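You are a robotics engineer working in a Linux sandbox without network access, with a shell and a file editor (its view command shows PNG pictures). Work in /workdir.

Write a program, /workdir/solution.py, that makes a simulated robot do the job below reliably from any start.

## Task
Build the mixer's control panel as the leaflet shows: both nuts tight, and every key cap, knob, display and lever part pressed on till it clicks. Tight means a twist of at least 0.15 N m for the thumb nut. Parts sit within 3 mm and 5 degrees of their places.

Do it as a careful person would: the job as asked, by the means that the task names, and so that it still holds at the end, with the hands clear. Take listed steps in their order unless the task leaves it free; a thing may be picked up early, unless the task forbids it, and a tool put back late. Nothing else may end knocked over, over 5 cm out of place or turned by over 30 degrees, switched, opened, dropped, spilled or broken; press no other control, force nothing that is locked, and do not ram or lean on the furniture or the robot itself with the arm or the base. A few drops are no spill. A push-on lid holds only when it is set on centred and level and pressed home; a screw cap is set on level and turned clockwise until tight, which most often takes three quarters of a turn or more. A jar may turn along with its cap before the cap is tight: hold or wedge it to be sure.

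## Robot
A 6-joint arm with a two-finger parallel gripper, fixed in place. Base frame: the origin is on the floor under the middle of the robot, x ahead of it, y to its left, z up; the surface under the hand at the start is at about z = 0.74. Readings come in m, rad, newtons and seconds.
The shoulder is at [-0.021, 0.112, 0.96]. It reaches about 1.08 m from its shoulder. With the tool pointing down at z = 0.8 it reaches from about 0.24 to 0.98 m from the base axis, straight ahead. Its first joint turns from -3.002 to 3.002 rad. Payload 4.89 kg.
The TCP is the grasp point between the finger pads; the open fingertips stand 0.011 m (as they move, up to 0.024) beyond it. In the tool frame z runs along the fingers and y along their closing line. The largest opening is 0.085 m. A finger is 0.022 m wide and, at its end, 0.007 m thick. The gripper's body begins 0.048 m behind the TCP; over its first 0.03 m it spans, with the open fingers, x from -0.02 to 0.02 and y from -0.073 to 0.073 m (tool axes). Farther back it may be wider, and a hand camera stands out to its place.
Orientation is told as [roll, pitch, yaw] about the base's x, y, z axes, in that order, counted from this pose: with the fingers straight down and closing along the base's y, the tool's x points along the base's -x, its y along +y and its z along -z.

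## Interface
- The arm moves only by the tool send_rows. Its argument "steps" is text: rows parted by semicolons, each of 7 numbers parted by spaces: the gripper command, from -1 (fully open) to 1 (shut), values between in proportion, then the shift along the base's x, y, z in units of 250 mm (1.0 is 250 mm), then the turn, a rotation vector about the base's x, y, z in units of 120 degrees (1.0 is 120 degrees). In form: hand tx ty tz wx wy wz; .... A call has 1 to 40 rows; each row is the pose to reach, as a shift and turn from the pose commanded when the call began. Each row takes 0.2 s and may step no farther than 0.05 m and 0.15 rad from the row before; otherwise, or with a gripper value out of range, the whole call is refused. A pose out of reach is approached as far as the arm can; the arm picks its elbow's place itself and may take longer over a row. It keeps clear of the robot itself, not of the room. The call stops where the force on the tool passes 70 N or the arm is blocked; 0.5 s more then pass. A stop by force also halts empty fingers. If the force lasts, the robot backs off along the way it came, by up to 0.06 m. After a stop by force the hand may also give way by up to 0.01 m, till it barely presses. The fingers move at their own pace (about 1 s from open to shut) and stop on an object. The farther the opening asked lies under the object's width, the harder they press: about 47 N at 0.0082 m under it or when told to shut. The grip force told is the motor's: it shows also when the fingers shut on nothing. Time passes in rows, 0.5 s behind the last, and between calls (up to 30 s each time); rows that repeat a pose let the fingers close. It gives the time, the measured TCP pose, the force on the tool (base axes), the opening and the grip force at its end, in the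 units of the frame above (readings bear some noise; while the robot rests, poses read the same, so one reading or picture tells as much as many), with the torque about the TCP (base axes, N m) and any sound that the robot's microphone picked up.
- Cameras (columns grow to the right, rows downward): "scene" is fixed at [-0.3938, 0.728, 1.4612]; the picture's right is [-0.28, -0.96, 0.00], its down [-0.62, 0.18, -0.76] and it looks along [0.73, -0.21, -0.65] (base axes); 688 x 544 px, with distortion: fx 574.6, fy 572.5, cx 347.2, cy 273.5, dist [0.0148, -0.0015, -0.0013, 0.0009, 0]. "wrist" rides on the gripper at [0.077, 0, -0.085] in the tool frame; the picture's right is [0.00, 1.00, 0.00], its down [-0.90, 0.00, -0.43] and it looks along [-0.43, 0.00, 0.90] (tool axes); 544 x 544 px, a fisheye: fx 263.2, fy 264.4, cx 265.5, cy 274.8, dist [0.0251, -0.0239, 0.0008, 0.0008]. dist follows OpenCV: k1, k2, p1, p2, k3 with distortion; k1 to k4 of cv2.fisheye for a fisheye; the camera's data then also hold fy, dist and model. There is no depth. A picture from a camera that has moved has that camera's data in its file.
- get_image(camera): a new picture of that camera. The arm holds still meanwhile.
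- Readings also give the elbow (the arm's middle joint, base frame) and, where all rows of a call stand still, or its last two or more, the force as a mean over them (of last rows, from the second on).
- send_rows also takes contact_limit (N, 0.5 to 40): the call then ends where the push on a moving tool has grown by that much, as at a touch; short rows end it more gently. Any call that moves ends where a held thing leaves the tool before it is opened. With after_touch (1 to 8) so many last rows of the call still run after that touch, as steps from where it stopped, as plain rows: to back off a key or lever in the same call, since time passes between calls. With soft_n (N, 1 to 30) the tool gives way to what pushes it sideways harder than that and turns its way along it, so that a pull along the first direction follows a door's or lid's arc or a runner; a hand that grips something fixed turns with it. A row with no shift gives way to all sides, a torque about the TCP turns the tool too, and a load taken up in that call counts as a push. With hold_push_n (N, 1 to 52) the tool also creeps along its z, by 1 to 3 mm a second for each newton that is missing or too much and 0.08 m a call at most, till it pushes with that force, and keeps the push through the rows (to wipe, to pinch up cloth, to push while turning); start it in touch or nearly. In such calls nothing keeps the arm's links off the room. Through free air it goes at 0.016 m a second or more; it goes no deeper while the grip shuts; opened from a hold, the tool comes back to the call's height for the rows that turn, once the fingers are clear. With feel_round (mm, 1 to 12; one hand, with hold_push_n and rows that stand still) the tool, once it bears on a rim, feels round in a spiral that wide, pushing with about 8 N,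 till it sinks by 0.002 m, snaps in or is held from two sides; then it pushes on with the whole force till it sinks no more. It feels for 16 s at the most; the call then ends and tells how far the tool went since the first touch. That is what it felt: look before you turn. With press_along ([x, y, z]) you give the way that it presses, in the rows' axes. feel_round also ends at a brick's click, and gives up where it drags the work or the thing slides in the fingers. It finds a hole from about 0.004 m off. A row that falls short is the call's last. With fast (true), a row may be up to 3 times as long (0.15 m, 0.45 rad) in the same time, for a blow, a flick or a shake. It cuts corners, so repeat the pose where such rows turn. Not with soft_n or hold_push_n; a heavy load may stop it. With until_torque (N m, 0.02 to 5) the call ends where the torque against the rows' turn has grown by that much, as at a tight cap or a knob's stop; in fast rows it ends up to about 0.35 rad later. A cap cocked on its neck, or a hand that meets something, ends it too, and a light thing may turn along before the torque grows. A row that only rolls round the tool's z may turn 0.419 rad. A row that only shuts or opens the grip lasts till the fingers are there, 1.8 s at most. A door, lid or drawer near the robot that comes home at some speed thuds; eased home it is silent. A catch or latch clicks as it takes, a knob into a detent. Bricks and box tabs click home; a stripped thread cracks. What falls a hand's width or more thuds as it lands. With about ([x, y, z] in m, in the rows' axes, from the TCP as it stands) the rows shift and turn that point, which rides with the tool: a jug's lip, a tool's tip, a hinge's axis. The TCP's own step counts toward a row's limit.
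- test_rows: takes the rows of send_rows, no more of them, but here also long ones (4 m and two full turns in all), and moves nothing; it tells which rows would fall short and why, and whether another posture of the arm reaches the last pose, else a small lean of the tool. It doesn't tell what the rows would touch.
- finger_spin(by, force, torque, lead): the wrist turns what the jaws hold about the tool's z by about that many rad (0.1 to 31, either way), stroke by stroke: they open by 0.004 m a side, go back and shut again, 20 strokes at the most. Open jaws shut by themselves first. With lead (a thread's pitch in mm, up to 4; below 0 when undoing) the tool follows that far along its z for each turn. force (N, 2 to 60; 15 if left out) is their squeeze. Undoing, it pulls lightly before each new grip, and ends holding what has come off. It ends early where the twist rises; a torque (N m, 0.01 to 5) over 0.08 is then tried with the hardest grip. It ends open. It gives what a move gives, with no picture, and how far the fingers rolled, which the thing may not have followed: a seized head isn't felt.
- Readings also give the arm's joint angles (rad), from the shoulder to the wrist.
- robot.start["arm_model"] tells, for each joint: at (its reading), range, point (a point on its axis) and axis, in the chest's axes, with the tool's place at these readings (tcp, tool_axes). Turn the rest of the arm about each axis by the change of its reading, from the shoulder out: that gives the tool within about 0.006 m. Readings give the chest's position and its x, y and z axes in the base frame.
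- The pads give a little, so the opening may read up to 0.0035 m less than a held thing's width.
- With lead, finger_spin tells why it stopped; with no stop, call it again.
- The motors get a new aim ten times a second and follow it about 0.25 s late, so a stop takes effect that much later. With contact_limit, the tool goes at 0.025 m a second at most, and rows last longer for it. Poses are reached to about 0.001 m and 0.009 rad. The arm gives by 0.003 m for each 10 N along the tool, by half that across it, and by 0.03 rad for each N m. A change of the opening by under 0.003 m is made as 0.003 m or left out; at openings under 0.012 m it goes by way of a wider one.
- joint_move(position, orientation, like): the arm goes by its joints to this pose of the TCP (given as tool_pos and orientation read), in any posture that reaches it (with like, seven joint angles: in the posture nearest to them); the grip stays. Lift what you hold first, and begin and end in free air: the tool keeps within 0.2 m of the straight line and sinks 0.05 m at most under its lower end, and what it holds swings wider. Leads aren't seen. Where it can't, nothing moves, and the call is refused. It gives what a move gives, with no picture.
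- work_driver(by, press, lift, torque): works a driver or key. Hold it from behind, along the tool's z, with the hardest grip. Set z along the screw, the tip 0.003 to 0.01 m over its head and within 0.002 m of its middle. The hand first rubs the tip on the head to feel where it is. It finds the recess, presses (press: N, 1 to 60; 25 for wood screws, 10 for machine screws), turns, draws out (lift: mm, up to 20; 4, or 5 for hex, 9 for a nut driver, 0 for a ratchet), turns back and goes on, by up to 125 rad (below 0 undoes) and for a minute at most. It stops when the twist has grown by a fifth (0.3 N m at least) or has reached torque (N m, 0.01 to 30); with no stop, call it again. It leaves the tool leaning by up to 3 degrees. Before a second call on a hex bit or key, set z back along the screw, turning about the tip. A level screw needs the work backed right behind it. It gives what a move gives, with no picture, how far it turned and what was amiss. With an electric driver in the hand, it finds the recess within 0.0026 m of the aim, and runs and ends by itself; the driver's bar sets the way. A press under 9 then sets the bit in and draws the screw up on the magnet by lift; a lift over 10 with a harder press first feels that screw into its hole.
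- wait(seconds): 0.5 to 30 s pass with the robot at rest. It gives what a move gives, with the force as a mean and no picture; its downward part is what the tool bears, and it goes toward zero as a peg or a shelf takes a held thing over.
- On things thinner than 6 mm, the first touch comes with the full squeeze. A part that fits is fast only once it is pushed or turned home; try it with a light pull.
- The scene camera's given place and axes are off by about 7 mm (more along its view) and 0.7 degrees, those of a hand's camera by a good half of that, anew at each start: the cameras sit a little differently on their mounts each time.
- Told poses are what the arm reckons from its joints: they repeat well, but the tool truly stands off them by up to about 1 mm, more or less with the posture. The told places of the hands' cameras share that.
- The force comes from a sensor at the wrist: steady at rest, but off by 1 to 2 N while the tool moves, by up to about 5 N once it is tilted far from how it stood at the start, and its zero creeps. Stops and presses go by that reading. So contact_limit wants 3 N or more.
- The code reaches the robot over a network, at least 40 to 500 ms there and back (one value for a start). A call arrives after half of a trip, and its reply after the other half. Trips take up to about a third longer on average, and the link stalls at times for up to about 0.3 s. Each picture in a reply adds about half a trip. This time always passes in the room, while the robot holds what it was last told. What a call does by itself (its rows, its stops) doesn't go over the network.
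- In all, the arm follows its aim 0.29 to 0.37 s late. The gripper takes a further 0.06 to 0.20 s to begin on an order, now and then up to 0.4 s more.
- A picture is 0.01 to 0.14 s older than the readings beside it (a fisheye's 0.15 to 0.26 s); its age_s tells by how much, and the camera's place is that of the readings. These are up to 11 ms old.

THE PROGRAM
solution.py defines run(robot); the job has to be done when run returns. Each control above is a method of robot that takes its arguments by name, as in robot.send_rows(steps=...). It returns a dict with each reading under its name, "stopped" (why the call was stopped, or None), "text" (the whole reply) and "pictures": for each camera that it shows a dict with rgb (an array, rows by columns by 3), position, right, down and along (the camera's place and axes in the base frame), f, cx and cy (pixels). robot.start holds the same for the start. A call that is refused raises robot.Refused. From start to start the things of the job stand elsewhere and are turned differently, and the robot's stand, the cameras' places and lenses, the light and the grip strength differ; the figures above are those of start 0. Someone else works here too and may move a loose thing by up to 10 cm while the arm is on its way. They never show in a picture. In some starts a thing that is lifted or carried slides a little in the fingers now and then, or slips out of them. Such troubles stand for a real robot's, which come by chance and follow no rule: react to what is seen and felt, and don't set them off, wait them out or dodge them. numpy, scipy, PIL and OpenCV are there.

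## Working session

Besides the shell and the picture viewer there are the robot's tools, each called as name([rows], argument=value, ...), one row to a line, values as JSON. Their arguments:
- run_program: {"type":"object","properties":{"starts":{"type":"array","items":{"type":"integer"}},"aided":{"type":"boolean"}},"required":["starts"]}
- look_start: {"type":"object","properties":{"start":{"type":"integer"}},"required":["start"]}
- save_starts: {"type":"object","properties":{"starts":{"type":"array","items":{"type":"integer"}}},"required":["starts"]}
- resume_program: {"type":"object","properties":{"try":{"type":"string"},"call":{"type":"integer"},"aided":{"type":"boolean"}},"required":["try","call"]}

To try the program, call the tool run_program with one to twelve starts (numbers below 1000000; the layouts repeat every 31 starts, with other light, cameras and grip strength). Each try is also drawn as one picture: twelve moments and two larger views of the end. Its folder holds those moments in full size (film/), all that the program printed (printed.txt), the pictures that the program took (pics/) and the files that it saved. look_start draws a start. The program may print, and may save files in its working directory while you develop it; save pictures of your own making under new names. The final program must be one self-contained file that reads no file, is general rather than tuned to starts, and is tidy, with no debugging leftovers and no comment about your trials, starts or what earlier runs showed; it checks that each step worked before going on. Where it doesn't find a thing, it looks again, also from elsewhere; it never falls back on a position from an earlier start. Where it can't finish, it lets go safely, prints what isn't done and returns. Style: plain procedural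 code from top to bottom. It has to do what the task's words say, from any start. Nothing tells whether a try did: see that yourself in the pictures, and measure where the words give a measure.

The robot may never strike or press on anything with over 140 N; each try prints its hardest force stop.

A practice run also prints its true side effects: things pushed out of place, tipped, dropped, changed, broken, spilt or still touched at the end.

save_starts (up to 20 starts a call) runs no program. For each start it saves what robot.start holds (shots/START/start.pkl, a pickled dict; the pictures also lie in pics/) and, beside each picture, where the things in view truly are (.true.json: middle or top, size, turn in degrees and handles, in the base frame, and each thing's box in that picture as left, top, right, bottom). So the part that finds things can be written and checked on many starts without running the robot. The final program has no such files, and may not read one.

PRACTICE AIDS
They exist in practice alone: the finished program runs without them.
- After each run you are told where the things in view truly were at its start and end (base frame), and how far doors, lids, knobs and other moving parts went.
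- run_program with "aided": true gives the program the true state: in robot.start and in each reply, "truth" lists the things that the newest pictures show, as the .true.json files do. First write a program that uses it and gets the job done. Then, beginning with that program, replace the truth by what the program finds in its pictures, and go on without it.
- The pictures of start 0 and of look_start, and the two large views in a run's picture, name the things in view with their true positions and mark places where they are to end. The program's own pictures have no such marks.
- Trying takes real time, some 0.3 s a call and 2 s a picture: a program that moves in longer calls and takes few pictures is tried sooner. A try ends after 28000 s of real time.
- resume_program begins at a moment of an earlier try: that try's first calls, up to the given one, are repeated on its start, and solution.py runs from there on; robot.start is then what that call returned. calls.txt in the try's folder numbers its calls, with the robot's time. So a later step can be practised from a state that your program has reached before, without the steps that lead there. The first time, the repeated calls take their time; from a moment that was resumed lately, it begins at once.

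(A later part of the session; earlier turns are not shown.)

```bash
cd /workdir; cat src/c_fit.py src/d_spot.py
```

```text
# ------------------------------------------------------------------ matching shapes to pictures


def along_edges(corners, pairs):
    """Points along some edges of a solid, with the direction of the edge at each."""
    points, ways = [np.empty((0, 3))], [np.empty((0, 3))]
    for a, b in pairs:
        length = np.linalg.norm(corners[b] - corners[a])
        count, spare = int(np.clip(length / 2.5, 1, 40)), 1 / length if length > 5 else 0
        shares = spare + (np.arange(count) + 0.5) / count * (1 - 2 * spare)
        points.append(corners[a] + np.outer(shares, corners[b] - corners[a]))
        ways.append(np.tile((corners[b] - corners[a]) / length, (count, 1)))
    return np.vstack(points), np.vstack(ways)


def top_pairs(corners):
    count = len(corners) // 2
    return {frozenset((count + i, count + (i + 1) % count)) for i in range(count)}


def behind(eye, points, corners):
    """Which points the box round these corners hides from the eye."""
    rays = points - eye + 1e-9
    first, last = (corners.min(0) + 0.4 - eye) / rays, (corners.max(0) - 0.4 - eye) / rays
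    enter, leave = np.minimum(first, last).max(1), np.maximum(first, last).min(1)
    return (enter < leave) & (enter < 1) & (leave > 0) & (np.ptp(corners, axis=0).min() > 0.8)


def visible_edges(view, solids, place):
    """Points on a shape's edges that this picture shows: in the shape's axes, as pixels, and their normals."""
    eye = to_local(place, camera(view)[1])
    rows = [np.empty((0, 11))]
    for index, s in enumerate(solids):
        depth = eye[2] - s.corners[:, 2:]
        if s.edges and depth.min() > 5:
            hull = cv2.convexHull(np.float32(1000 * (s.corners - eye)[:, :2] / depth), returnPoints=False).ravel()
            outline, top = {frozenset(p) for p in zip(hull, np.roll(hull, 1))}, top_pairs(s.corners)
            pairs = {"outline": outline, "top": top, "both": outline | top, "far": top & outline, "hole": top - outline}
            points, ways = along_edges(s.corners, pairs[s.edges])
            middle = s.corners[0 if s.edges == "outline" else len(s.corners) // 2:].mean(0)
            rows.append(np.c_[points, ways, (middle - points) / 20, np.tile([s.shade, index], (len(points), 1))])
    rows = np.vstack(rows)
    for index, s in enumerate(solids):
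        if s.edges != "hole":
            rows = rows[(rows[:, 10] == index) | ~behind(eye, rows[:, :3], s.corners)]
    pixels, ahead, inside = (project(view, to_base(place, rows[:, :3] + shift))
                             for shift in (0, rows[:, 3:6] / 10, rows[:, 6:9]))
    normals = (ahead - pixels) @ [[0, 1], [-1, 0]]
    normals /= np.linalg.norm(normals, axis=1, keepdims=True) + 1e-12
    normals *= np.sign(((pixels - inside) * normals).sum(1, keepdims=True))
    column, row = np.clip(pixels, 0, np.array(view.clear.shape[::-1]) - 1).astype(int).T
    seen = view.clear[row, column] > 0
    return rows[seen, :3], pixels[seen], normals[seen], rows[seen, 9]


def nearest_edges(view, pixels, normals, shades, reach):
    """How far along each normal the picture has an edge of the right sense, and how strong it is."""
    if not len(pixels):
        return np.zeros(0), np.zeros(0)
    steps = np.arange(-reach - 1, reach + 1.1, 0.5)
    line, across = pixels[:, None] + steps[:, None] * normals[:, None], (normals @ [[0, 1], [-1, 0]])[:, None]
    profile = np.mean([lookup(view.image, line + k * across, cv2.INTER_CUBIC) for k in (-1, 0, 1)], axis=0)
    profile = 255 * (np.maximum(profile, 0) / 255) ** 1.4
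    slope = profile[:, 2:] - profile[:, :-2]
    strength = np.linalg.norm(slope, axis=2) * (slope.sum(2) * shades[:, None] <= 0)
    before, here, after = strength[:, :-2], strength[:, 1:-1], strength[:, 2:]
    peaks = here * (here >= before) * (here > after)
    best = np.arange(len(pixels)), (peaks * np.exp(-((steps[2:-2] / reach) ** 2))).argmax(1)
    finer = (before - after)[best] / np.minimum((before - 2 * here + after)[best], -1e-6) / 4
    return steps[2:-2][best[1]] + np.clip(finer, -0.5, 0.5), peaks[best]


def support(views, solids, place):
    """The share of a shape's visible edge points that lie on edges in the pictures; 0 where too few show."""
    hits = []
    for view in views:
        offsets, strengths = nearest_edges(view, *visible_edges(view, solids, place)[1:], 2.5)
        hits += list((np.abs(offsets) < 1.2) & (strengths > 5))
    return np.sum(hits) / max(len(hits), 10)


def fit(views, solids, place, spread, reaches=(4, 2.5, 2), mount_spread=at()):
    """Moves a shape, and the camera on its mount, within about the given spreads till the edges match."""
    spread = np.r_[spread, mount_spread]
    free, mount = np.diag(spread)[spread > 0], job.mount
    values, start = np.zeros(len(free)), place

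    def misses(trial):
        change = trial @ free
        there = compose(start, change[:6])
        errors = [((project(view, to_base(there, points), mount + change[6:]) - pixels) * normals).sum(1) * weights
                  for view, points, pixels, normals, weights in matches]
        errors = np.concatenate(errors)
        return np.r_[np.sign(errors) * reach / 5 * np.sqrt(np.log1p((5 * errors / reach) ** 2)), trial / 2]

    for reach in reaches:
        matches = []
        for view in views:
            points, pixels, normals, shades = visible_edges(view, solids, place)
            offsets, strengths = nearest_edges(view, pixels, normals, shades, reach)
            weights = np.minimum(strengths / 25, 1) * (strengths > 4)
            matches.append((view, points, pixels + offsets[:, None] * normals, normals, weights))
        values = least_squares(misses, values, max_nfev=12).x
        place, job.mount = compose(start, (values @ free)[:6]), mount + (values @ free)[6:]
    return place


def edge_field(image):
    """The direction of the edge at each pixel, as a doubled angle; about 1 long at a clear edge."""
    dx, dy = cv2.Sobel(image, -1, 1, 0) / 8, cv2.Sobel(image, -1, 0, 1) / 8
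    field = np.dstack([(dx * dx - dy * dy).mean(2), (2 * dx * dy).mean(2)])
    return field / (np.linalg.norm(field, axis=2, keepdims=True) + 16)


def doubled(normals):
    return np.stack([normals[..., 0] ** 2 - normals[..., 1] ** 2, 2 * normals[..., 0] * normals[..., 1]], -1)


def scan(views, solids, places, span, step=1.0):
    """The best match among these places, each also shifted up to span along its own x and y."""
    shifts = np.array(list(product(*(np.arange(-round(s / step), round(s / step) + 1) * step for s in span))))
    fields = [cv2.GaussianBlur(edge_field(view.image), (0, 0), 0.8) * view.clear[..., None] for view in views]
    best = -np.inf, places[0]
    for place in places:
        total, count = -0.001 * np.linalg.norm(shifts, axis=1), 10
        for view, field in zip(views, fields):
            points, pixels, normals, _ = visible_edges(view, solids, place)
            if len(points):
                slopes = [project(view, to_base(place, points + unit)) - pixels for unit in np.eye(3)[:2]]
                found = lookup(field, pixels[:, None] + np.einsum("sk,knp->nsp", shifts, slopes))
                total, count = total + np.einsum("nsp,np->s", found, doubled(normals)), count + len(points)
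        if total.max() / count > best[0]:
            best = total.max() / count, compose(place, at(*shifts[total.argmax()]))
    return best[1]


def sweep(views, solids, centre, span, yaws, step=3.0):
    """Searches widely for a large flat shape by its level top edges; gives the best place for each yaw."""
    edges = np.vstack([np.hstack(along_edges(s.corners, top_pairs(s.corners))) for s in solids if s.edges])
    edges = edges[np.abs(edges[:, 5]) < 0.01]
    levels = np.round(edges[:, 2])
    radius = int(max(np.hypot(*s.corners[:, :2].T).max() for s in solids) / step) + 2
    margin = round(span / step)
    scores = np.zeros((len(yaws), 2 * margin + 1, 2 * margin + 1), np.float32)
    for height in set(levels):
        rows, grid = edges[levels == height], level_grid(centre, (margin + radius) * step, step, centre[2] + height)
        field, weight = 0, 0.05
        for view in views:
            image, fineness = flatten(view, grid)
            fineness = cv2.erode(fineness, np.ones((3, 3)))[..., None] ** 2
            field, weight = field + edge_field(image) * fineness, weight + fineness
        field = cv2.GaussianBlur(field / weight, (0, 0), 0.7)
        for score, yaw in zip(scores, yaws):
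            points, normals = rows[:, :3] @ frame(at(yaw=yaw)).T, rows[:, 3:] @ frame(at(yaw=yaw + 90)).T
            stencil = np.zeros((2 * radius + 1, 2 * radius + 1, 2), np.float32)
            np.add.at(stencil, tuple(np.round(points[:, 1::-1] / step + radius).astype(int).T), doubled(normals))
            score += cv2.matchTemplate(field, stencil, cv2.TM_CCORR)
    spots = [np.unravel_index(score.argmax(), score.shape) for score in scores]
    places = [centre + at((x - margin) * step, (y - margin) * step, 0, yaw) for (y, x), yaw in zip(spots, yaws)]
    return [places[i] for i in np.argsort(-scores.max((1, 2)))]


# ------------------------------------------------------------------ finding the small parts

TABLE_COLOUR = np.array([220, 195, 150], np.float32)
EASEL = [[x, y, z] for x in (-210, 210) for y, z in ((0, 0), (154, 267), (175, 0))]


def tint(image):
    return np.log((image[..., ::2] + 8) / (image[..., 1:2] + 8))


def masked(view, bodies=()):
    """The same view without what the hand holds, and without the solids of these corners."""
    if job.held:
        bodies = [*bodies, *corners_of(SHAPES[job.held.kind], compose(view.pose, job.held.place))]
    mask, (axes, eye) = np.zeros_like(view.clear), camera(view)
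    for corners in bodies:
        if len(corners) <= 8:
            corners = np.linspace(corners[:, None], corners[None], 9).reshape(-1, 3)
        rays = (corners - eye) @ axes
        rays = rays[rays[:, 2] > 0]
        if len(rays):
            cv2.fillConvexPoly(mask, cv2.convexHull(to_pixels(view.lens, rays).astype(np.int32)), 1)
    return SimpleNamespace(**{**vars(view), "clear": view.clear & (1 - cv2.dilate(mask, np.ones((5, 5))))})


def large_things():
    bodies = [to_base(job.leaflet, EASEL), *corners_of(panel_solids(), job.panel)]
    return bodies if job.plate is None else bodies + corners_of(SHAPES["plate"], job.plate)


def disc(size):
    return cv2.getStructuringElement(cv2.MORPH_ELLIPSE, (int(size) | 1,) * 2)


def inside_by(mask, step):
    """How far each pixel lies inside a mask."""
    return cv2.distanceTransform(mask.astype(np.uint8), cv2.DIST_L2, 5) * step


def against_table(image, seen, step):
    """The picture as it would be with the table in its usual colour, and where the table lies."""
    tints, light = tint(cv2.GaussianBlur(image, (0, 0), 1)), image.mean(2)
    warm = seen & (tints[..., 0] - tints[..., 1] > 0.04) & (tints[..., 0] > -0.04) & (light > 90)
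    if warm.sum() * step**2 < 2000:
        return image, seen & False
    usual = np.median(image[warm & (light > 0.7 * np.percentile(light[warm], 90))], axis=0)
    wood = seen & (np.linalg.norm(tints - tint(usual), axis=2) < 0.2) & (tints[..., 0] > tint(usual)[0] - 0.1)
    wood = inside_by(wood & (light > 0.58 * usual.mean()), step) > 5
    table = seen & (inside_by(inside_by(~wood, step) < 65, step) > 62)
    coarse = cv2.resize(np.where(table[..., None], image, usual), None, fx=step / 4, fy=step / 4, interpolation=cv2.INTER_AREA)
    ground = cv2.resize(cv2.medianBlur(coarse.astype(np.uint8), 19), image.shape[1::-1]).astype(np.float32) + 1
    return image / ground * TABLE_COLOUR, table


def name_blob(even, inside, length, width, step):
    """Tells which part a patch of the picture is, by its size and colours."""
    hue, saturation, light = cv2.cvtColor(even, cv2.COLOR_RGB2HSV).transpose(2, 0, 1)
    dark = np.mean(light[inside] < 110)
    if length > 45:
        glass = np.mean(((hue > 140) & (hue < 230) & (saturation > 0.1))[inside])
        return "display" if glass > 0.15 or (length > 68 and width > 32) else "grip" if dark > 0.35 else "stem"
    hues = {"red": (0, 14, 0.4), "yellow": (47, 9, 0.52), "green": (115, 40, 0.25), "blue": (215, 25, 0.25)}
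    shares = {name: np.mean(((np.abs(wrap(hue - middle)) < half) & (saturation > least) & (light > 70))[inside])
              for name, (middle, half, least) in hues.items()}
    colour = max(shares, key=shares.get)
    if shares[colour] > 0.12:
        return colour
    grey = even.mean(2)
    pit = cv2.morphologyEx(grey, cv2.MORPH_BLACKHAT, disc(11 / step))
    core = inside_by(inside, step)
    pale = np.mean((saturation < 0.22)[core > 0.4 * core.max()])
    if pale < 0.25 and np.percentile(light[inside], 10) < 150:
        return "knob"
    return "nut" if pit[core > 0.6 * core.max()].max() > 45 else "white"


def spot(view):
    """The small parts that a picture shows on the table, and a test for points where it shows bare table."""
    eye = camera(view)[1]
    height = eye[2] - job.table
    step = np.clip(height / 280, 0.8, 1.4)
    grid = level_grid(eye, 1.25 * height, step, job.table + 10)
    image, fineness = flatten(masked(view, large_things()), grid)
    even, table = against_table(np.clip(image, 0, 255), fineness > 0, step)
    level, weight = np.log(even + 25), np.float32(table)[..., None].repeat(3, 2) + 1e-4
    fine, coarse = (cv2.GaussianBlur(level * weight, (0, 0), blur) / cv2.GaussianBlur(weight, (0, 0), blur) for blur in (1, 2))
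    sharp = np.abs(fine - coarse).max(2)
    odd = np.linalg.norm(tint(cv2.GaussianBlur(even, (0, 0), 0.8)) - tint(TABLE_COLOUR), axis=2) > 0.12
    odd = (odd | (even.mean(2) < 95) | (sharp > 0.035)) & table
    odd = cv2.morphologyEx(odd.astype(np.uint8), cv2.MORPH_CLOSE, disc(5))
    odd &= (inside_by(table, step) > 4) | cv2.morphologyEx(odd, cv2.MORPH_OPEN, disc(6 / step))
    things, bare = [], (table & (odd == 0)).astype(np.uint8)
    for outline in cv2.findContours(odd, cv2.RETR_EXTERNAL, cv2.CHAIN_APPROX_NONE)[0]:
        cv2.drawContours(bare, [outline], 0, 0, -1)
        outline = cv2.convexHull(outline)
        middle, sides, angle = cv2.minAreaRect(outline)
        width, length = np.sort(sides) * step
        if not (width > 13 and 16 < length < 95 and width < 52):
            continue
        x, y, w, h = cv2.boundingRect(outline)
        patch = np.s_[max(y - 6, 0):y + h + 6, max(x - 6, 0):x + w + 6]
        inside = cv2.drawContours(np.zeros_like(odd), [outline], 0, 1, -1)[patch]
        free = np.mean(table[patch][cv2.dilate(inside, np.ones((7, 7))) > inside])
        if free > 0.6:
            place = at(*(grid[0, 0, :2] + np.array(middle) * step), job.table, angle + 90 * (sides[0] < sides[1]))
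            kind = name_blob(even[patch], inside > 0, length, width, step)
            things.append(SimpleNamespace(kind=kind, place=place, fineness=free**3 * fineness[patch][inside > 0].mean()))
    bare = inside_by(bare, step)
    return things, lambda points: lookup(bare, (np.atleast_2d(points)[None, :, :2] - grid[0, 0, :2]) / step)[0]


def panel_solids():
    """The panel as far as it is built."""
    if not job.plate_on:
        return SHAPES["chassis"]
    taken = {tuple(seat[:2]) for _, seat in job.fitted}
    solids = [solid(0, 0, 0, RIM + 3, 280, 160, "far"), *moved(HANDLES, at(z=RIM))]
    solids += [s for where, post in POSTS.items() if where not in taken for s in post if s.corners[-1, 2] > 37.9]
    return solids + [s for kind, seat in job.fitted for s in moved(SHAPES[kind], seat)]
```

```bash
cd /workdir; cat src/e_plan.py src/f_look.py
```

```text
# ------------------------------------------------------------------ where the arm can go


def wrist_joints(pose):
    """Points along the wrist at this pose of the hand; None where the arm can't take the pose."""
    axes = frame(pose) @ DOWN
    last = pose[:3] - 242 * axes[:, 2]
    aside = frame(at(yaw=bearing(last) - np.degrees(np.arcsin(134 / max(apart(last, job.shoulder), 134)))))[:, 1]
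    link = np.cross(axes[:, 2], aside)
    link /= np.linalg.norm(link)
    roll = np.degrees(np.arctan2(np.cross(-link, axes[:, 0]) @ axes[:, 2], -link @ axes[:, 0]))
    joints = np.array([last, *(last - 100 * link - offset * aside for offset in (0, 70, 134, 170))])
    return joints if 260 < np.linalg.norm(joints[3] - job.shoulder) < 808 and abs(roll) < 166 else None


def hand_balls(opening):
    """Balls that fill the hand, as x, y, z and radius in the axes of its pose."""
    gap, tip = opening / 2, reach_of_tips(opening)
    balls = [(0, 0, -70, 30), (83, 0, -99, 30), (-45, 0, -105, 32), *((0, 0, z, 50) for z in (-115, -165, -205))]
    for side in (1, -1):
        balls += [(x, side * (gap + 3.5), tip - z, 4) for x in (-8, 0, 8) for z in (4, 11)]
        balls += [(x, side * (gap + 7), tip - z, 7.5) for x in (-5, 5) for z in (21, 33)]
        balls += [(0, side * (gap + 15), tip - 55, 21), (0, side * (gap / 2 + 32), -50, 21)]
    return np.array(balls) * [-1, 1, -1, 1]


def load_balls():
    """The same for what the hand holds."""
    if not job.held:
        return np.empty((0, 4))
    ticks = [np.linspace(low, high, int((high - low) / 25) + 2) for low, high in zip(*extent(SHAPES[job.held.kind]))]
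    return np.pad(to_base(job.held.place, list(product(*ticks))), ((0, 0), (0, 1)))


def obstacles(ignored=None):
    """Boxes round all that stands on the table: their middles, axes and half sizes."""
    bodies = [(job.panel, [s]) for s in panel_solids()]
    bodies += [(thing.place, SHAPES[thing.kind]) for thing in job.loose if thing is not ignored]
    bodies += [(compose(job.leaflet, at(roll=60)), [solid(0, 154, -150, 3, 430, 320)])]
    if job.plate is not None and job.plate is not ignored:
        bodies += [(job.plate, [s]) for s in (SHAPES["plate"][0], *HANDLES)]
    boxes = [(to_base(place, np.mean(extent(s), 0)), frame(place), np.ptp(extent(s), axis=0) / 2) for place, s in bodies]
    return [np.array(column) for column in zip(*boxes)]


def gaps(points, boxes):
    """How far each point is from the nearest box."""
    middles, axes, halves = boxes
    beyond = np.abs(np.einsum("pbi,bij->pbj", points[:, None] - middles, axes)) - halves
    return (np.linalg.norm(np.maximum(beyond, 0), axis=2) + np.minimum(beyond.max(2), 0)).min(1)


def clearance(pose, balls, boxes, floor):
    """The least gap between the arm and the boxes; far below 0 where the pose is too low or out of reach."""
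    joints = wrist_joints(pose)
    if joints is None:
        return -100
    points, radii = np.vstack([to_base(pose, balls[:, :3]), joints]), np.r_[balls[:, 3], np.full(len(joints), 65)]
    return (gaps(points, boxes) - radii).min() if (points[:, 2] - radii).min() > job.table + floor else -100


def pulled_in(pose, distance):
    return pose - at(*distance * frame(at(yaw=bearing(pose)))[:, 0])


def travel(goal):
    """Rises as far as it takes to pass over everything, goes across and comes down to the goal."""
    balls, boxes = np.vstack([hand_balls(max(job.opening, job.width)), load_balls()]), obstacles()
    for rise, pull in sorted(product((0, 15, 30, 50, 80, 130, 200), (0, 100, 220)), key=sum):
        level = min(job.pose[2], goal[2]) + rise
        start, end = (pulled_in(raised(pose, max(level - pose[2], 0)), pull) for pose in (job.pose, goal))
        legs = between([job.pose, start], 15) + between([goal, end], 15) if pull else []
        if all(clearance(pose, balls, boxes, 30) > 8 for pose in [start, *between([start, end], 15)]) \
                and all(clearance(pose, balls, boxes, 20) > 0 for pose in legs):
            return go(start, end, goal, rest=2)
    raise RuntimeError("there is no clear way for the arm")


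def viewpoint(target, height=170, slew=0, ignored=None):
    """A pose from which the camera has a close, steep and open view of a point, if there is one."""
    balls, boxes = np.vstack([hand_balls(job.opening), load_balls()]), obstacles(ignored)
    choices = product((height, height + 50, height + 120), (50, 100, 150, 210, 280), (0, 15, 30), range(-120, 121, 30))
    for up, back, lean, swing in sorted(choices, key=lambda c: c[0] + 2 * c[1] + c[2] + abs(c[3]) / 2):
        pose = at(yaw=bearing(target) + slew + swing, pitch=lean)
        eye = target[:3] + frame(at(yaw=pose[3])) @ [-back, 0, up]
        pose[:3] = eye - frame(pose) @ DOWN @ CAMERA_AT
        sight = np.linspace(target[:3] + [0, 0, 12], eye, 25)[2:]
        if np.degrees(np.arctan2(back, up)) < lean + 27 and clearance(pose, balls, boxes, 30) > 10 \
                and gaps(sight, boxes).min() > 5:
            return pose
    return None


# ------------------------------------------------------------------ choosing grasps

WIDTHS = dict.fromkeys(CAP_COLOURS, 19.9) | {"nut": 21.4, "knob": 18.8, "display": 31.9, "grip": 19.5, "plate": 10}
WIDTHS |= {"stem": 17.9, "upright stem": 17.9}
PERIODS = dict.fromkeys(CAP_COLOURS, 90) | {"nut": 15, "knob": 15, "display": 180, "grip": 180}
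PERIODS |= {"stem": 360, "upright stem": 90}
STOOD_UP = at(-26, 0, 9, pitch=-90)  # the upright stem's foot on the lying stem


def hand_at(tips, yaw, lean):
    """The pose that has the middle of the fingertips at a point."""
    return compose(at(*tips, yaw, lean), at(z=reach_of_tips(20)))


def pinch(yaw, lean, floor=3.5):
    """The hand's pose, in a thing's axes, that takes it low by its middle."""
    dip = 11 * np.sin(np.radians(lean))
    return hand_at(frame(at(yaw=yaw)) @ [dip, 0, floor + abs(dip)], yaw, lean)


def best_grasp(thing, choices, boxes):
    """Of (cost, turn of the thing, pose on it, spare opening), the one that is best for cost and room."""
    best = None
    for cost, spin, hold, spare in choices:
        if best is None or 8 - cost > best.score:
            pose, opening = compose(thing.place + at(yaw=spin), hold), WIDTHS[thing.kind] + spare
            room = min(clearance(raised(pose, up), hand_balls(opening), boxes, 1) for up in (0, 50))
            score = min(room, 8) - cost - abs(wrap(pose[3] - bearing(pose))) / 200
            if room > 0.5 and (best is None or score > best.score):
                best = SimpleNamespace(pose=pose, opening=opening, held=inverse(hold), score=score)
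    return best


def working_grasp(thing, boxes):
    """A grasp that takes the job on: from straight above, or for the lying stem the slant one that stands it up."""
    if thing.kind == "stem":
        tips = {lean: [-22.5 + 11 * np.cos(np.radians(lean)), 0, 3 + 11 * np.sin(np.radians(lean))] for lean in (45, 38, 52)}
        choices = [(abs(lean - 45) / 4, 0, hand_at(tips[lean], 90 + 90 * way, way * lean), 12)
                   for lean in tips for way in (-1, 1)]
    else:
        choices = [((12 - spare) / 3, spin, pinch(0, 0), spare)
                   for spare in (12, 6) for spin in range(0, 360, PERIODS[thing.kind])]
    return best_grasp(thing, choices, boxes)


def fetching_grasp(thing, boxes):
    """Any grasp that gets a part out of a far or tight place; a skew part turns as the pads close."""
    period = PERIODS[thing.kind]
    skews = (0, -12, 12, -24, 24) if period == 90 else (0,)
    head = at(-16 if thing.kind == "stem" else 0)
    choices = [(abs(lean) / 6 + abs(skew) / 4 + (12 - spare) / 3, spin + skew, head + pinch(yaw, lean), spare + abs(skew) / 3)
               for lean in (0, 12, -12, 22, -22, 32, -32, 42, -42, 50, -50) for skew in skews for spare in (12, 6)
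               for spin in range(0, 360, period) for yaw in ((0, 180) if period == 360 else (0,))]
    return best_grasp(thing, sorted(choices, key=lambda choice: choice[0]), boxes)


def plate_grasp():
    """A grasp on a handle's post that serves both where the plate lies and on the chassis."""
    boxes, best = obstacles(job.plate), None
    for x, y, yaw, lean in product((-130, 130), (15, -45), (-90, 90), (0, -12, 12, -24, 24, -36, 36)):
        hold = compose(at(x, y, 3), pinch(yaw, lean, 4))
        poses = [raised(compose(place, hold), up) for place in (job.plate, raised(job.panel, RIM + 17)) for up in (0, 50)]
        room = min(clearance(pose, hand_balls(30), boxes, 1) for pose in poses)
        score = min(room, 8) - abs(lean) / 4 - abs(y) / 3 - abs(wrap(poses[2][3] - bearing(poses[2]))) / 100
        if room > 1 and (best is None or score > best.score):
            best = SimpleNamespace(pose=poses[0], opening=30, held=inverse(hold), score=score)
    return best


def resting_place(avoided):
    """The nearest place on bare table where the held part can be set down and taken up well."""
    boxes, balls = obstacles(), hand_balls(job.width + 12)
    size = np.abs(np.array(extent(SHAPES[job.held.kind]))[:, :2]).max()
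    free = job.spots[(job.room > size + 20) & (gaps(job.spots, boxes) > size + 22)]
    for point in sorted(free, key=lambda point: apart(point, job.pose)):
        if all(apart(point, other) > 40 for other in avoided):
            for swing in sorted(range(-150, 151, 30), key=abs):
                thing = SimpleNamespace(kind=job.held.kind, place=at(*point[:2], job.table))
                thing.place[3] = bearing(point) + swing - inverse(job.held.place)[3]
                pose = compose(thing.place, inverse(job.held.place))
                if min(clearance(raised(pose, up), balls, boxes, -8) for up in (0, 50)) > 10 and working_grasp(thing, boxes):
                    return thing.place
    raise RuntimeError("there is no free place on the table")


# ------------------------------------------------------------------ keeping track of things

SURVEY = [(620, 0, 15), (620, 0, 45), (620, 0, 75), (860, 15, 80), (860, 15, 57), (860, 15, 34), (860, 15, 11)]


def polar(radius, angle, height, lean=0):
    return at(*job.shoulder[:2] + radius * frame(at(yaw=angle))[:2, 0], height, angle, lean)


def forget(thing):
    job.loose = [other for other in job.loose if other is not thing]


def covers(thing, place):
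    return (np.abs(to_local(thing.place, place[:3])[:2]) < extent(SHAPES[thing.kind])[1][:2] + 5).all()


def take_stock(view):
    """Brings the list of loose parts and the map of free table up to date with a picture."""
    things, bare = spot(view)
    job.room = np.maximum(job.room, bare(job.spots))
    job.loose = [thing for thing in job.loose if bare(thing.place)[0] < 7]
    for seen in things:
        if apart(seen.place, job.shoulder) > 1170 or not -25 < bearing(seen.place) < 110:
            continue
        known = min(job.loose, key=lambda thing: apart(thing.place, seen.place), default=None)
        if known is None or not (apart(known.place, seen.place) < 20 or covers(known, seen.place)):
            known = SimpleNamespace(place=seen.place, fineness=0, votes={}, doubts=0)
            job.loose.append(known)
        if seen.fineness > known.fineness:
            known.place, known.fineness = seen.place, seen.fineness
        weight = seen.fineness**3 * (1 if seen.kind in ("nut", "white") else 3)
        known.votes[seen.kind] = known.votes.get(seen.kind, 0) + weight
        known.kind = max(known.votes, key=known.votes.get)


def look(pose):
    if pose is None:
        raise RuntimeError("a place can't be looked at")
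    travel(pose)
    view = shoot()
    take_stock(view)
    return view


def search(views, solids, turns=np.arange(0, 360, 3.0), slack=(4, 4), mount_spread=at()):
    """Finds a large thing anywhere on the table."""
    flat = [s for s in solids if len(solids) < 4 or np.ptp(s.corners[:, 0]) > 15 or s.shade > 0]
    places = sweep(views, flat, at(480, 640, job.table), 480, turns)
    rival = next(place for place in places if abs(wrap(place[3] - places[0][3])) > 20)
    mount, found = job.mount, []
    for place in (places[0], rival):
        job.mount = mount
        place = fit(views, solids, scan(views, solids, [place], slack, 2), at(9, 9, 0, 3), (6, 4))
        place = fit(views, solids, place, at(9, 9, 3 * mount_spread.any(), 3), (5, 3, 2), mount_spread)
        found.append((support(views, solids, place), place, job.mount))
    dbg("search", *[np.r_[f[0], f[1][:4]] for f in found])
    share, place, fitted_mount = max(found, key=lambda entry: entry[0])
    job.mount = fitted_mount if share > 0.6 else mount
    return place if share > 0.6 else None


def survey():
    """Looks over the whole table from above and finds all that is on it."""
    for slew in (0, 9, -9):
        views = []
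        for radius, lean, angle in SURVEY:
            pose = polar(radius, angle + slew, 1070, lean)
            if job.leaflet is None:
                go(raised(job.pose, 1070 - job.pose[2]), pose, rest=2)
            else:
                travel(pose)
            views.append(shoot())
        rest = [masked(view) for view in views]
        panel = search(rest, panel_solids(), mount_spread=job.mount_doubt)
        if panel is None:
            continue
        job.panel, job.table = panel, panel[2]
        rest = [masked(view, corners_of(panel_solids()[:1], job.panel)) for view in views]
        if job.leaflet is None:
            job.leaflet = search(rest, SHAPES["leaflet"], np.arange(-100, 10, 2.0), (60, 4))
        wanted = not job.plate_on and not job.held
        job.plate = search(rest, SHAPES["plate"]) if wanted else None
        if job.leaflet is not None and (job.plate is not None or not wanted):
            job.loose = []
            for view in views:
                take_stock(view)
            dbg("survey", job.panel, job.mount, *["%s%d,%d" % (t.kind, *t.place[:2]) for t in job.loose])
            return views
    raise LookupError("the chassis, the face plate or the leaflet can't be found")


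def calibrate():
    """Learns how the camera sits on the hand from views of the chassis from all sides, near and far."""
    views = survey()
    balls, boxes = hand_balls(job.opening), obstacles()
    for slew, lean, side in ((-120, 0, 0), (-60, -25, 0), (0, 22, 0), (0, 0, -22), (50, 0, 22), (110, 0, 0)):
        pose = at(*job.panel[:2], job.table + 165, bearing(job.panel) + slew, lean, side)
        pose[:3] -= frame(pose) @ DOWN @ [50, 0, 0] - 165 * np.r_[frame(pose)[:2, 2], 0]
        if clearance(pose, balls, boxes, 30) > 20:
            views.append(look(pose))
    solids = SHAPES["chassis"]
    job.panel = fit(views, solids, job.panel, at(4, 4, 2, 1), (6, 4, 2.5, 1.5), job.mount_doubt)
    dbg("calibrated", len(views), job.panel, job.mount, support(views[7:], solids, job.panel))
    if support(views[7:], solids, job.panel) < 0.8 or abs(job.panel[2] - job.table) > 4:
        raise RuntimeError("the views of the chassis don't agree")
    job.table, job.mount_doubt = job.panel[2], at()


def follow(views, solids, place):
    """Where a large thing stands now; if it has gone from its place, the table is looked over anew."""
    views = [masked(view) for view in views]
    for span, yaws in ((4, [0]), (24, range(-12, 13, 2))):
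        now = scan(views, solids, [place + at(yaw=yaw) for yaw in yaws], (span, span), 2)
        now = fit(views, solids, now, at(4, 4, 0, 2))
        dbg("follow", compose(inverse(place), now)[[0, 1, 3]], support(views, solids, now))
        if support(views, solids, now) > 0.65:
            return now
    survey()
    raise RuntimeError("the chassis or the face plate has been moved")


def outline_match(view, kind, place):
    """The place near this one where a part's shape fits a picture best, and how well."""
    solids, period = SHAPES[kind], PERIODS[kind]
    yaws = {15: [0], 90: range(0, 90, 9)}.get(period, [a + b for a in range(0, period, 180) for b in range(-18, 19, 6)])
    span = (7, 7) if period <= 90 else (12, 8)
    place = scan([view], solids, [place + at(yaw=yaw) for yaw in yaws], span)
    place = fit([view], solids, place, at(2, 2, 0, 0 if period == 15 else 6), (3, 2, 1.5))
    return place, support([view], solids, place)


def examine(thing):
    """Looks closely at a loose part to make sure what it is and exactly how it lies."""
    pose = viewpoint(thing.place, 175, slew=(0, 70, -70)[thing.doubts], ignored=thing)
    if pose is None:
        thing.doubts += 1
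        return False
    view = look(pose)
    if all(other is not thing for other in job.loose):
        return False
    place, share = outline_match(view, thing.kind, thing.place)
    dbg("examine", thing.kind, place, share, {k: round(float(v), 1) for k, v in thing.votes.items()})
    if share < 0.5:
        thing.doubts, thing.fineness = thing.doubts + 1, 0
        return False
    thing.place, thing.fineness = place, np.inf
    job.loose = [other for other in job.loose if other is thing or not covers(thing, other.place)]
    return True


def find(kinds):
    """A loose part of one of these kinds, looked at closely; searches anew if none is known."""
    for attempt in range(3):
        for _ in range(12):
            wanted = [thing for thing in job.loose if thing.kind in kinds and thing.doubts < 3]
            unsure = [thing for thing in job.loose if thing.fineness < 1 and thing.doubts < 1]
            if not wanted and not unsure:
                break
            thing = min(wanted or unsure, key=lambda t: 1000 * t.doubts + apart(t.place, job.shoulder))
            if examine(thing) and thing.kind in kinds:
                return thing
        survey()
    raise LookupError("no %s part can be found" % kinds[0])
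```

```bash
cd /workdir; cat src/g_job.py; cat dev/rec.py; cat dev/o.sh dev/ed.py
```

```text
# ------------------------------------------------------------------ handling


def back_off(height=50):
    """Takes any push off the hand, then rises."""
    move(raised(job.pose, height), rest=2)


def take(kind, grasp):
    job.opening = grasp.opening
    travel(raised(grasp.pose, 50))
    go(raised(grasp.pose, 24))
    go(grasp.pose, contact_limit=6, step=5)
    set_opening(0)
    dbg("took", kind, job.pose - grasp.pose, job.width)
    if abs(job.width - WIDTHS[kind]) > 2.5:
        set_opening(grasp.opening)
        raise RuntimeError("the grasp missed")
    shift = to_local(grasp.pose, job.pose[:3])
    job.held = SimpleNamespace(kind=kind, place=grasp.held - at(shift[0], 0, shift[2]))


def release(spare=10):
    push = job.reply["wrist_force"][2]
    if push > 6:
        send([raised(job.pose, 0.3 * push)] * 2)
    held, job.held = job.held, None
    set_opening(job.width + spare)
    return compose(job.pose, held.place)


def put_down():
    """Sets the held part down on the table."""
    kind, tried = job.held.kind, []
    while True:
        place = resting_place(tried)
        pose = compose(place, inverse(job.held.place))
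        look(raised(pose, 50))
        if gaps(place[None, :3], obstacles())[0] > np.abs(extent(SHAPES[kind])[1][:2]).max() + 15:
            break
        tried.append(place)
    go(raised(pose, 14))
    move(raised(pose, -2), contact_limit=3, step=1)
    dbg("put down", kind, place, job.pose - pose)
    release(12)
    job.loose.append(SimpleNamespace(kind=kind, place=place, fineness=np.inf, votes={kind: 100}, doubts=0))
    back_off()


def pick_up(kind):
    """Takes a part from straight above; one that lies far, tight or flat is first set down where that works."""
    for _ in range(5):
        thing = find([kind, "stem"] if kind == "upright stem" else [kind])
        boxes = obstacles(thing)
        working = working_grasp(thing, boxes)
        grasp = working or fetching_grasp(thing, boxes)
        if grasp is None:
            thing.doubts += 1
            continue
        take(thing.kind, grasp)
        forget(thing)
        go(raised(job.pose, 50))
        if working and thing.kind == kind:
            return
        if working:
            job.held = SimpleNamespace(kind=kind, place=compose(grasp.held, STOOD_UP))
        put_down()
    raise RuntimeError("the part can't be taken")


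def recover():
    """Gets the hand clear and empty after something has gone wrong."""
    lost = job.held and abs(job.width - WIDTHS[job.held.kind]) > 4
    if lost:
        where, job.held, job.opening = compose(job.pose, job.held.place), None, 30
    back_off(30 if job.pose[2] < job.table + 130 else 0)
    if lost:
        for slew in (0, 90):
            look(viewpoint(at(*where[:2], job.table + 45), 200, slew))
        dbg("LOST", where, *["%s%d,%d" % (t.kind, *t.place[:2]) for t in job.loose if apart(t.place, where) < 150])
    if job.held and job.held.kind != "plate":
        put_down()


# ------------------------------------------------------------------ the steps


NUDGES = [at(), at(), at(y=0.8), at(y=-0.8), at(0.8), at(-0.8), at(yaw=0.4), at(yaw=-0.4),
          *(at(x, y) for x in (-1.1, 1.1) for y in (-1.1, 1.1))]


def plate_in_hand():
    """Measures how the face plate hangs in the fingers."""
    view, pinched = shoot(), at(*inverse(job.held.place)[:2], 15)
    solids = moved(SHAPES["plate"], inverse(pinched))
    usual = compose(compose(view.pose, job.held.place), pinched)
    best = 0, usual
    for swings in ([at()], [at(yaw=a, pitch=b, roll=c) for a, b, c in product((-2, 0, 2), (-2, 0, 2), range(-15, 16, 3))]):
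        if best[0] < 0.85:
            place = scan([view], solids, [compose(usual, swing) for swing in swings], (0, 5))
            for _ in range(2):
                place = fit([view], solids, place, at(1, 3, 3, 1.5, 2, 4), (6, 4, 2.5, 1.5))
            best = max(best, (support([view], solids, place), place), key=lambda entry: entry[0])
    job.held.place = compose(inverse(view.pose), compose(best[1], inverse(pinched)))
    dbg("plate in hand", job.held.place, best[0])


def over_chassis(height, shift=at()):
    return compose(compose(raised(job.panel, RIM + height), shift), inverse(job.held.place))


def is_seated(plate):
    """Whether the face plate is down on the rim at both studs."""
    misses = to_local(job.panel, to_base(plate, [[*stud, 0] for stud in STUDS])) - [[*stud, RIM] for stud in STUDS]
    return np.abs(misses).max() < 3.5


def lower_plate(nudge):
    """Lowers the face plate over the studs, and lifts it again if it catches on one."""
    if job.pose[2] < over_chassis(17)[2]:
        go(raised(job.pose, over_chassis(23)[2] - job.pose[2]), rest=2, step=5)
        plate_in_hand()
    settle(over_chassis(19, nudge), 0.2)
    move(over_chassis(-2, nudge), contact_limit=5, step=1)
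    dbg("lowered", job.pose - over_chassis(0), job.reply["wrist_force"], job.reply["moment"])
    plate_in_hand()
    dbg("plate on chassis", compose(inverse(job.panel), compose(job.pose, job.held.place)))
    return is_seated(compose(job.pose, job.held.place))


def fit_plate():
    if job.plate is None:
        survey()
    job.plate = follow([look(viewpoint(raised(job.plate, 35), 200))], SHAPES["plate"], job.plate)
    grasp = plate_grasp()
    if grasp is None:
        raise RuntimeError("the face plate's handles are out of reach")
    job.opening = grasp.opening
    inward = at(np.sign(-inverse(grasp.held)[0]) * 90)
    views = [look(compose(compose(raised(job.panel, RIM + up), shift), inverse(grasp.held)))
             for up, shift in ((80, inward), (45, at()))]
    job.panel = follow(views, SHAPES["chassis"], job.panel)
    job.plate = follow([look(raised(compose(job.plate, inverse(grasp.held)), 50))], SHAPES["plate"], job.plate)
    grasp.pose = compose(job.plate, inverse(grasp.held))
    take("plate", grasp)
    job.plate = None
    go(raised(job.pose, 60), rest=2, step=20)
    plate_in_hand()
    travel(over_chassis(45, inward))
    follow([shoot()], SHAPES["chassis"], job.panel)
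    go(over_chassis(45), over_chassis(24), rest=2, step=20)
    plate_in_hand()
    seated = any(lower_plate(nudge) for nudge in NUDGES)
    job.plate = release(20)
    back_off()
    view = look(viewpoint(raised(job.panel, 60), 170))
    job.plate = fit([view], SHAPES["plate"], job.plate, at(3, 3, 4, 1, 3, 3), (6, 4, 2.5, 1.5))
    dbg("plate lies", compose(inverse(job.panel), job.plate), support([view], SHAPES["plate"], job.plate))
    if not (seated and is_seated(job.plate) and support([view], SHAPES["plate"], job.plate) > 0.6):
        raise RuntimeError("the face plate doesn't lie on the chassis's rim")
    job.plate, job.plate_on = None, True


def line_up(seat, top):
    """Brings the held part just over its post; gives the hand's pose with the part seated."""
    def seated(spin):
        return compose(compose(job.panel, seat + at(yaw=spin)), inverse(job.held.place))

    balls, boxes = hand_balls(job.width), obstacles()
    spin = max((0, 180), key=lambda spin: min(0, *(clearance(raised(seated(spin), up), balls, boxes, 0) for up in (40, 60)))
               - abs(wrap(seated(spin)[3] - bearing(seated(spin)) + 10)) / 100)
    above = top - seat[2]
    travel(raised(seated(spin), above + 30))
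    high = shoot()
    job.panel = follow([high], panel_solids(), job.panel)
    go(raised(seated(spin), above + 12), rest=2)
    low = shoot()
    job.panel = follow([high, low], panel_solids(), job.panel)
    if has_slid([high, SimpleNamespace(**{**vars(high), "image": low.image})]):
        raise RuntimeError("the part has slid in the fingers")
    return seated(spin)


def has_slid(views):
    """Whether pictures with different backgrounds clearly show the held part away from where it was gripped."""
    solids, usual = SHAPES[job.held.kind], compose(views[0].pose, job.held.place)
    places = [fit(views, solids, scan(views, solids, [usual], (span, 0), 0.5), at(0.5), (2, 1.5)) for span in (1, 9)]
    near, far = (support(views, solids, place) for place in places)
    dbg("in hand", [round(compose(inverse(usual), p)[0], 1) for p in places], near, far, job.width)
    return near < 0.4 or (apart(places[1], usual) > 2.5 and far > near + 0.25)


def set_on(pose, above):
    """Lowers the held part till it bears, and feels for the way on if it stands on top of its post."""
    job.sounds = ""
    move(raised(pose, -2), contact_limit=3, step=1)
    dbg("touch", job.pose - pose, job.reply["wrist_force"], job.sounds.split())
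    if job.pose[2] - pose[2] > above - 3:
        send([job.pose] * 5, hold_push_n=10, feel_round=3)
        dbg("felt", job.pose - pose, job.reply["wrist_force"], job.sounds.split(), job.reply["stopped"])
    if job.pose[2] - pose[2] > above - 1.5 and not clicked():
        raise RuntimeError("the part doesn't go onto its post")


def clicked():
    return job.sounds.rfind("snap") > job.sounds.rfind("pop")


def push(forces):
    for force in forces:
        if not clicked():
            send([job.pose] * 8, hold_push_n=force)
            dbg("push", force, job.pose, job.reply["wrist_force"], job.sounds.split())


def press_home(kind, seat):
    """Pushes the part on till it clicks: in the grip, and then from above with shut fingertips."""
    push((16, 24, 31))
    release()
    if not clicked():
        back_off(40)
        job.opening = 0
        top = hand_at(to_base(job.panel, seat[:3] + [0, 0, extent(SHAPES[kind])[1][2]]), job.pose[3], 0)
        go(raised(top, 40), raised(top, 12), rest=5)
        move(raised(top, -2), contact_limit=4, step=1)
        push((30, 40, 50))


def screw_home():
    """Spins the nut down; tells whether it came tight."""
    job.held = None
    for _ in range(7):
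        note(job.robot.finger_spin(by=12, force=15, torque=0.22, lead=1.0))
        dbg("spin", job.pose, job.reply["stopped"], job.reply.get("fingers rolled"), job.reply["moment"], job.sounds.split())
        job.opening = job.width
        if "rose to the torque" in job.reply["text"]:
            return True
    return False


def fit_part(kind, seat, top):
    pick_up(kind)
    set_on(line_up(seat, top), top - seat[2])
    if kind == "nut":
        fast = screw_home()
    else:
        press_home(kind, seat)
        fast = clicked()
    back_off(40)
    view = shoot()
    job.panel = follow([view], panel_solids(), job.panel)
    expected = compose(job.panel, seat)
    place = fit([view], SHAPES[kind], expected, at(z=4), (5, 3, 2))
    dbg("SEATED", kind, fast, place[2] - expected[2], support([view], SHAPES[kind], place), job.sounds.split())
    if not fast:
        raise RuntimeError("the part isn't fast")
    job.fitted.append((kind, seat))


def attempt(step, *details):
    for _ in range(5):
        try:
            return step(*details)
        except RuntimeError as trouble:
            print("Trying again:", trouble)
            dbg("TROUBLE", trouble)
            recover()
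    raise LookupError("it went wrong too often")


def run(robot):
    job.robot, job.sounds, job.opening, job.table = robot, "", 30, 740.0
    job.shoulder = 1000 * (np.array(robot.start["arm_model"]["point"][0]) + robot.start["chest position"])
    job.mount, job.mount_doubt = at(), at(4, 4, 4, 0.5, 0.5, 0.5)
    job.held, job.leaflet, job.plate_on, job.fitted = None, None, False, []
    job.spots = np.array([polar(radius, angle, 760)[:3] for radius in range(480, 861, 20) for angle in range(8, 88, 2)])
    job.room = np.zeros(len(job.spots))
    note(robot.start)
    try:
        attempt(calibrate)
        attempt(fit_plate)
        for step in STEPS:
            attempt(fit_part, *step)
    except (LookupError, RuntimeError) as trouble:
        print("Stopped:", trouble, len(job.fitted))
    back_off(80)


# ---- development only: records every call
import pickle as _pk, time as _tm
_run = run
class _Rec:
    def __init__(s, robot):
        s.r = robot; s.start = robot.start; s.Refused = robot.Refused; s.log = [('start', {}, s.strip(robot.start))]
    def strip(s, r):
        r = dict(r)
        if r.get('pictures'):
            r['pictures'] = {k: {**v, 'rgb': cv2.imencode('.png', v['rgb'])[1]} for k, v in r['pictures'].items()}
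        return r
    def __getattr__(s, name):
        def f(**kw):
            t = _tm.time(); r = getattr(s.r, name)(**kw); s.log.append((name, kw, {**s.strip(r), 'real': _tm.time() - t})); return r
        return f
_LINES = []
def dbg(*a):
    _LINES.append('[%d] ' % (len(job.robot.log) - 1) + ' '.join(str(np.round(x, 2).tolist()) if isinstance(x, (np.ndarray, float, np.floating)) else str(x) for x in a))
def run(robot):
    rec = _Rec(robot); t = _tm.time()
    try:
        _run(rec)
    finally:
        _pk.dump(rec.log, open('log.pkl', 'wb')); open('dbg.txt', 'w').write('\n'.join(_LINES) + '\n')
        print('calls', len(rec.log), 'real s', int(_tm.time() - t), 'in calls', int(sum(e[2].get('real', 0) for e in rec.log)))
cd /workdir; cat src/*.py dev/off.py dev/an.py - > tmp/_o$$.py; python3 tmp/_o$$.py; rm tmp/_o$$.py
def sub(p,*pairs):
    p='/workdir/'+p; s=open(p).read()
    for a,b in pairs:
        assert a in s,(p,a); s=s.replace(a,b,1)
    open(p,'w').write(s)
def span(p,a,b,new):
    p='/workdir/'+p; s=open(p).read(); i=s.index(a); j=s.index(b,i) if b else len(s); open(p,'w').write(s[:i]+new+s[j:])
```

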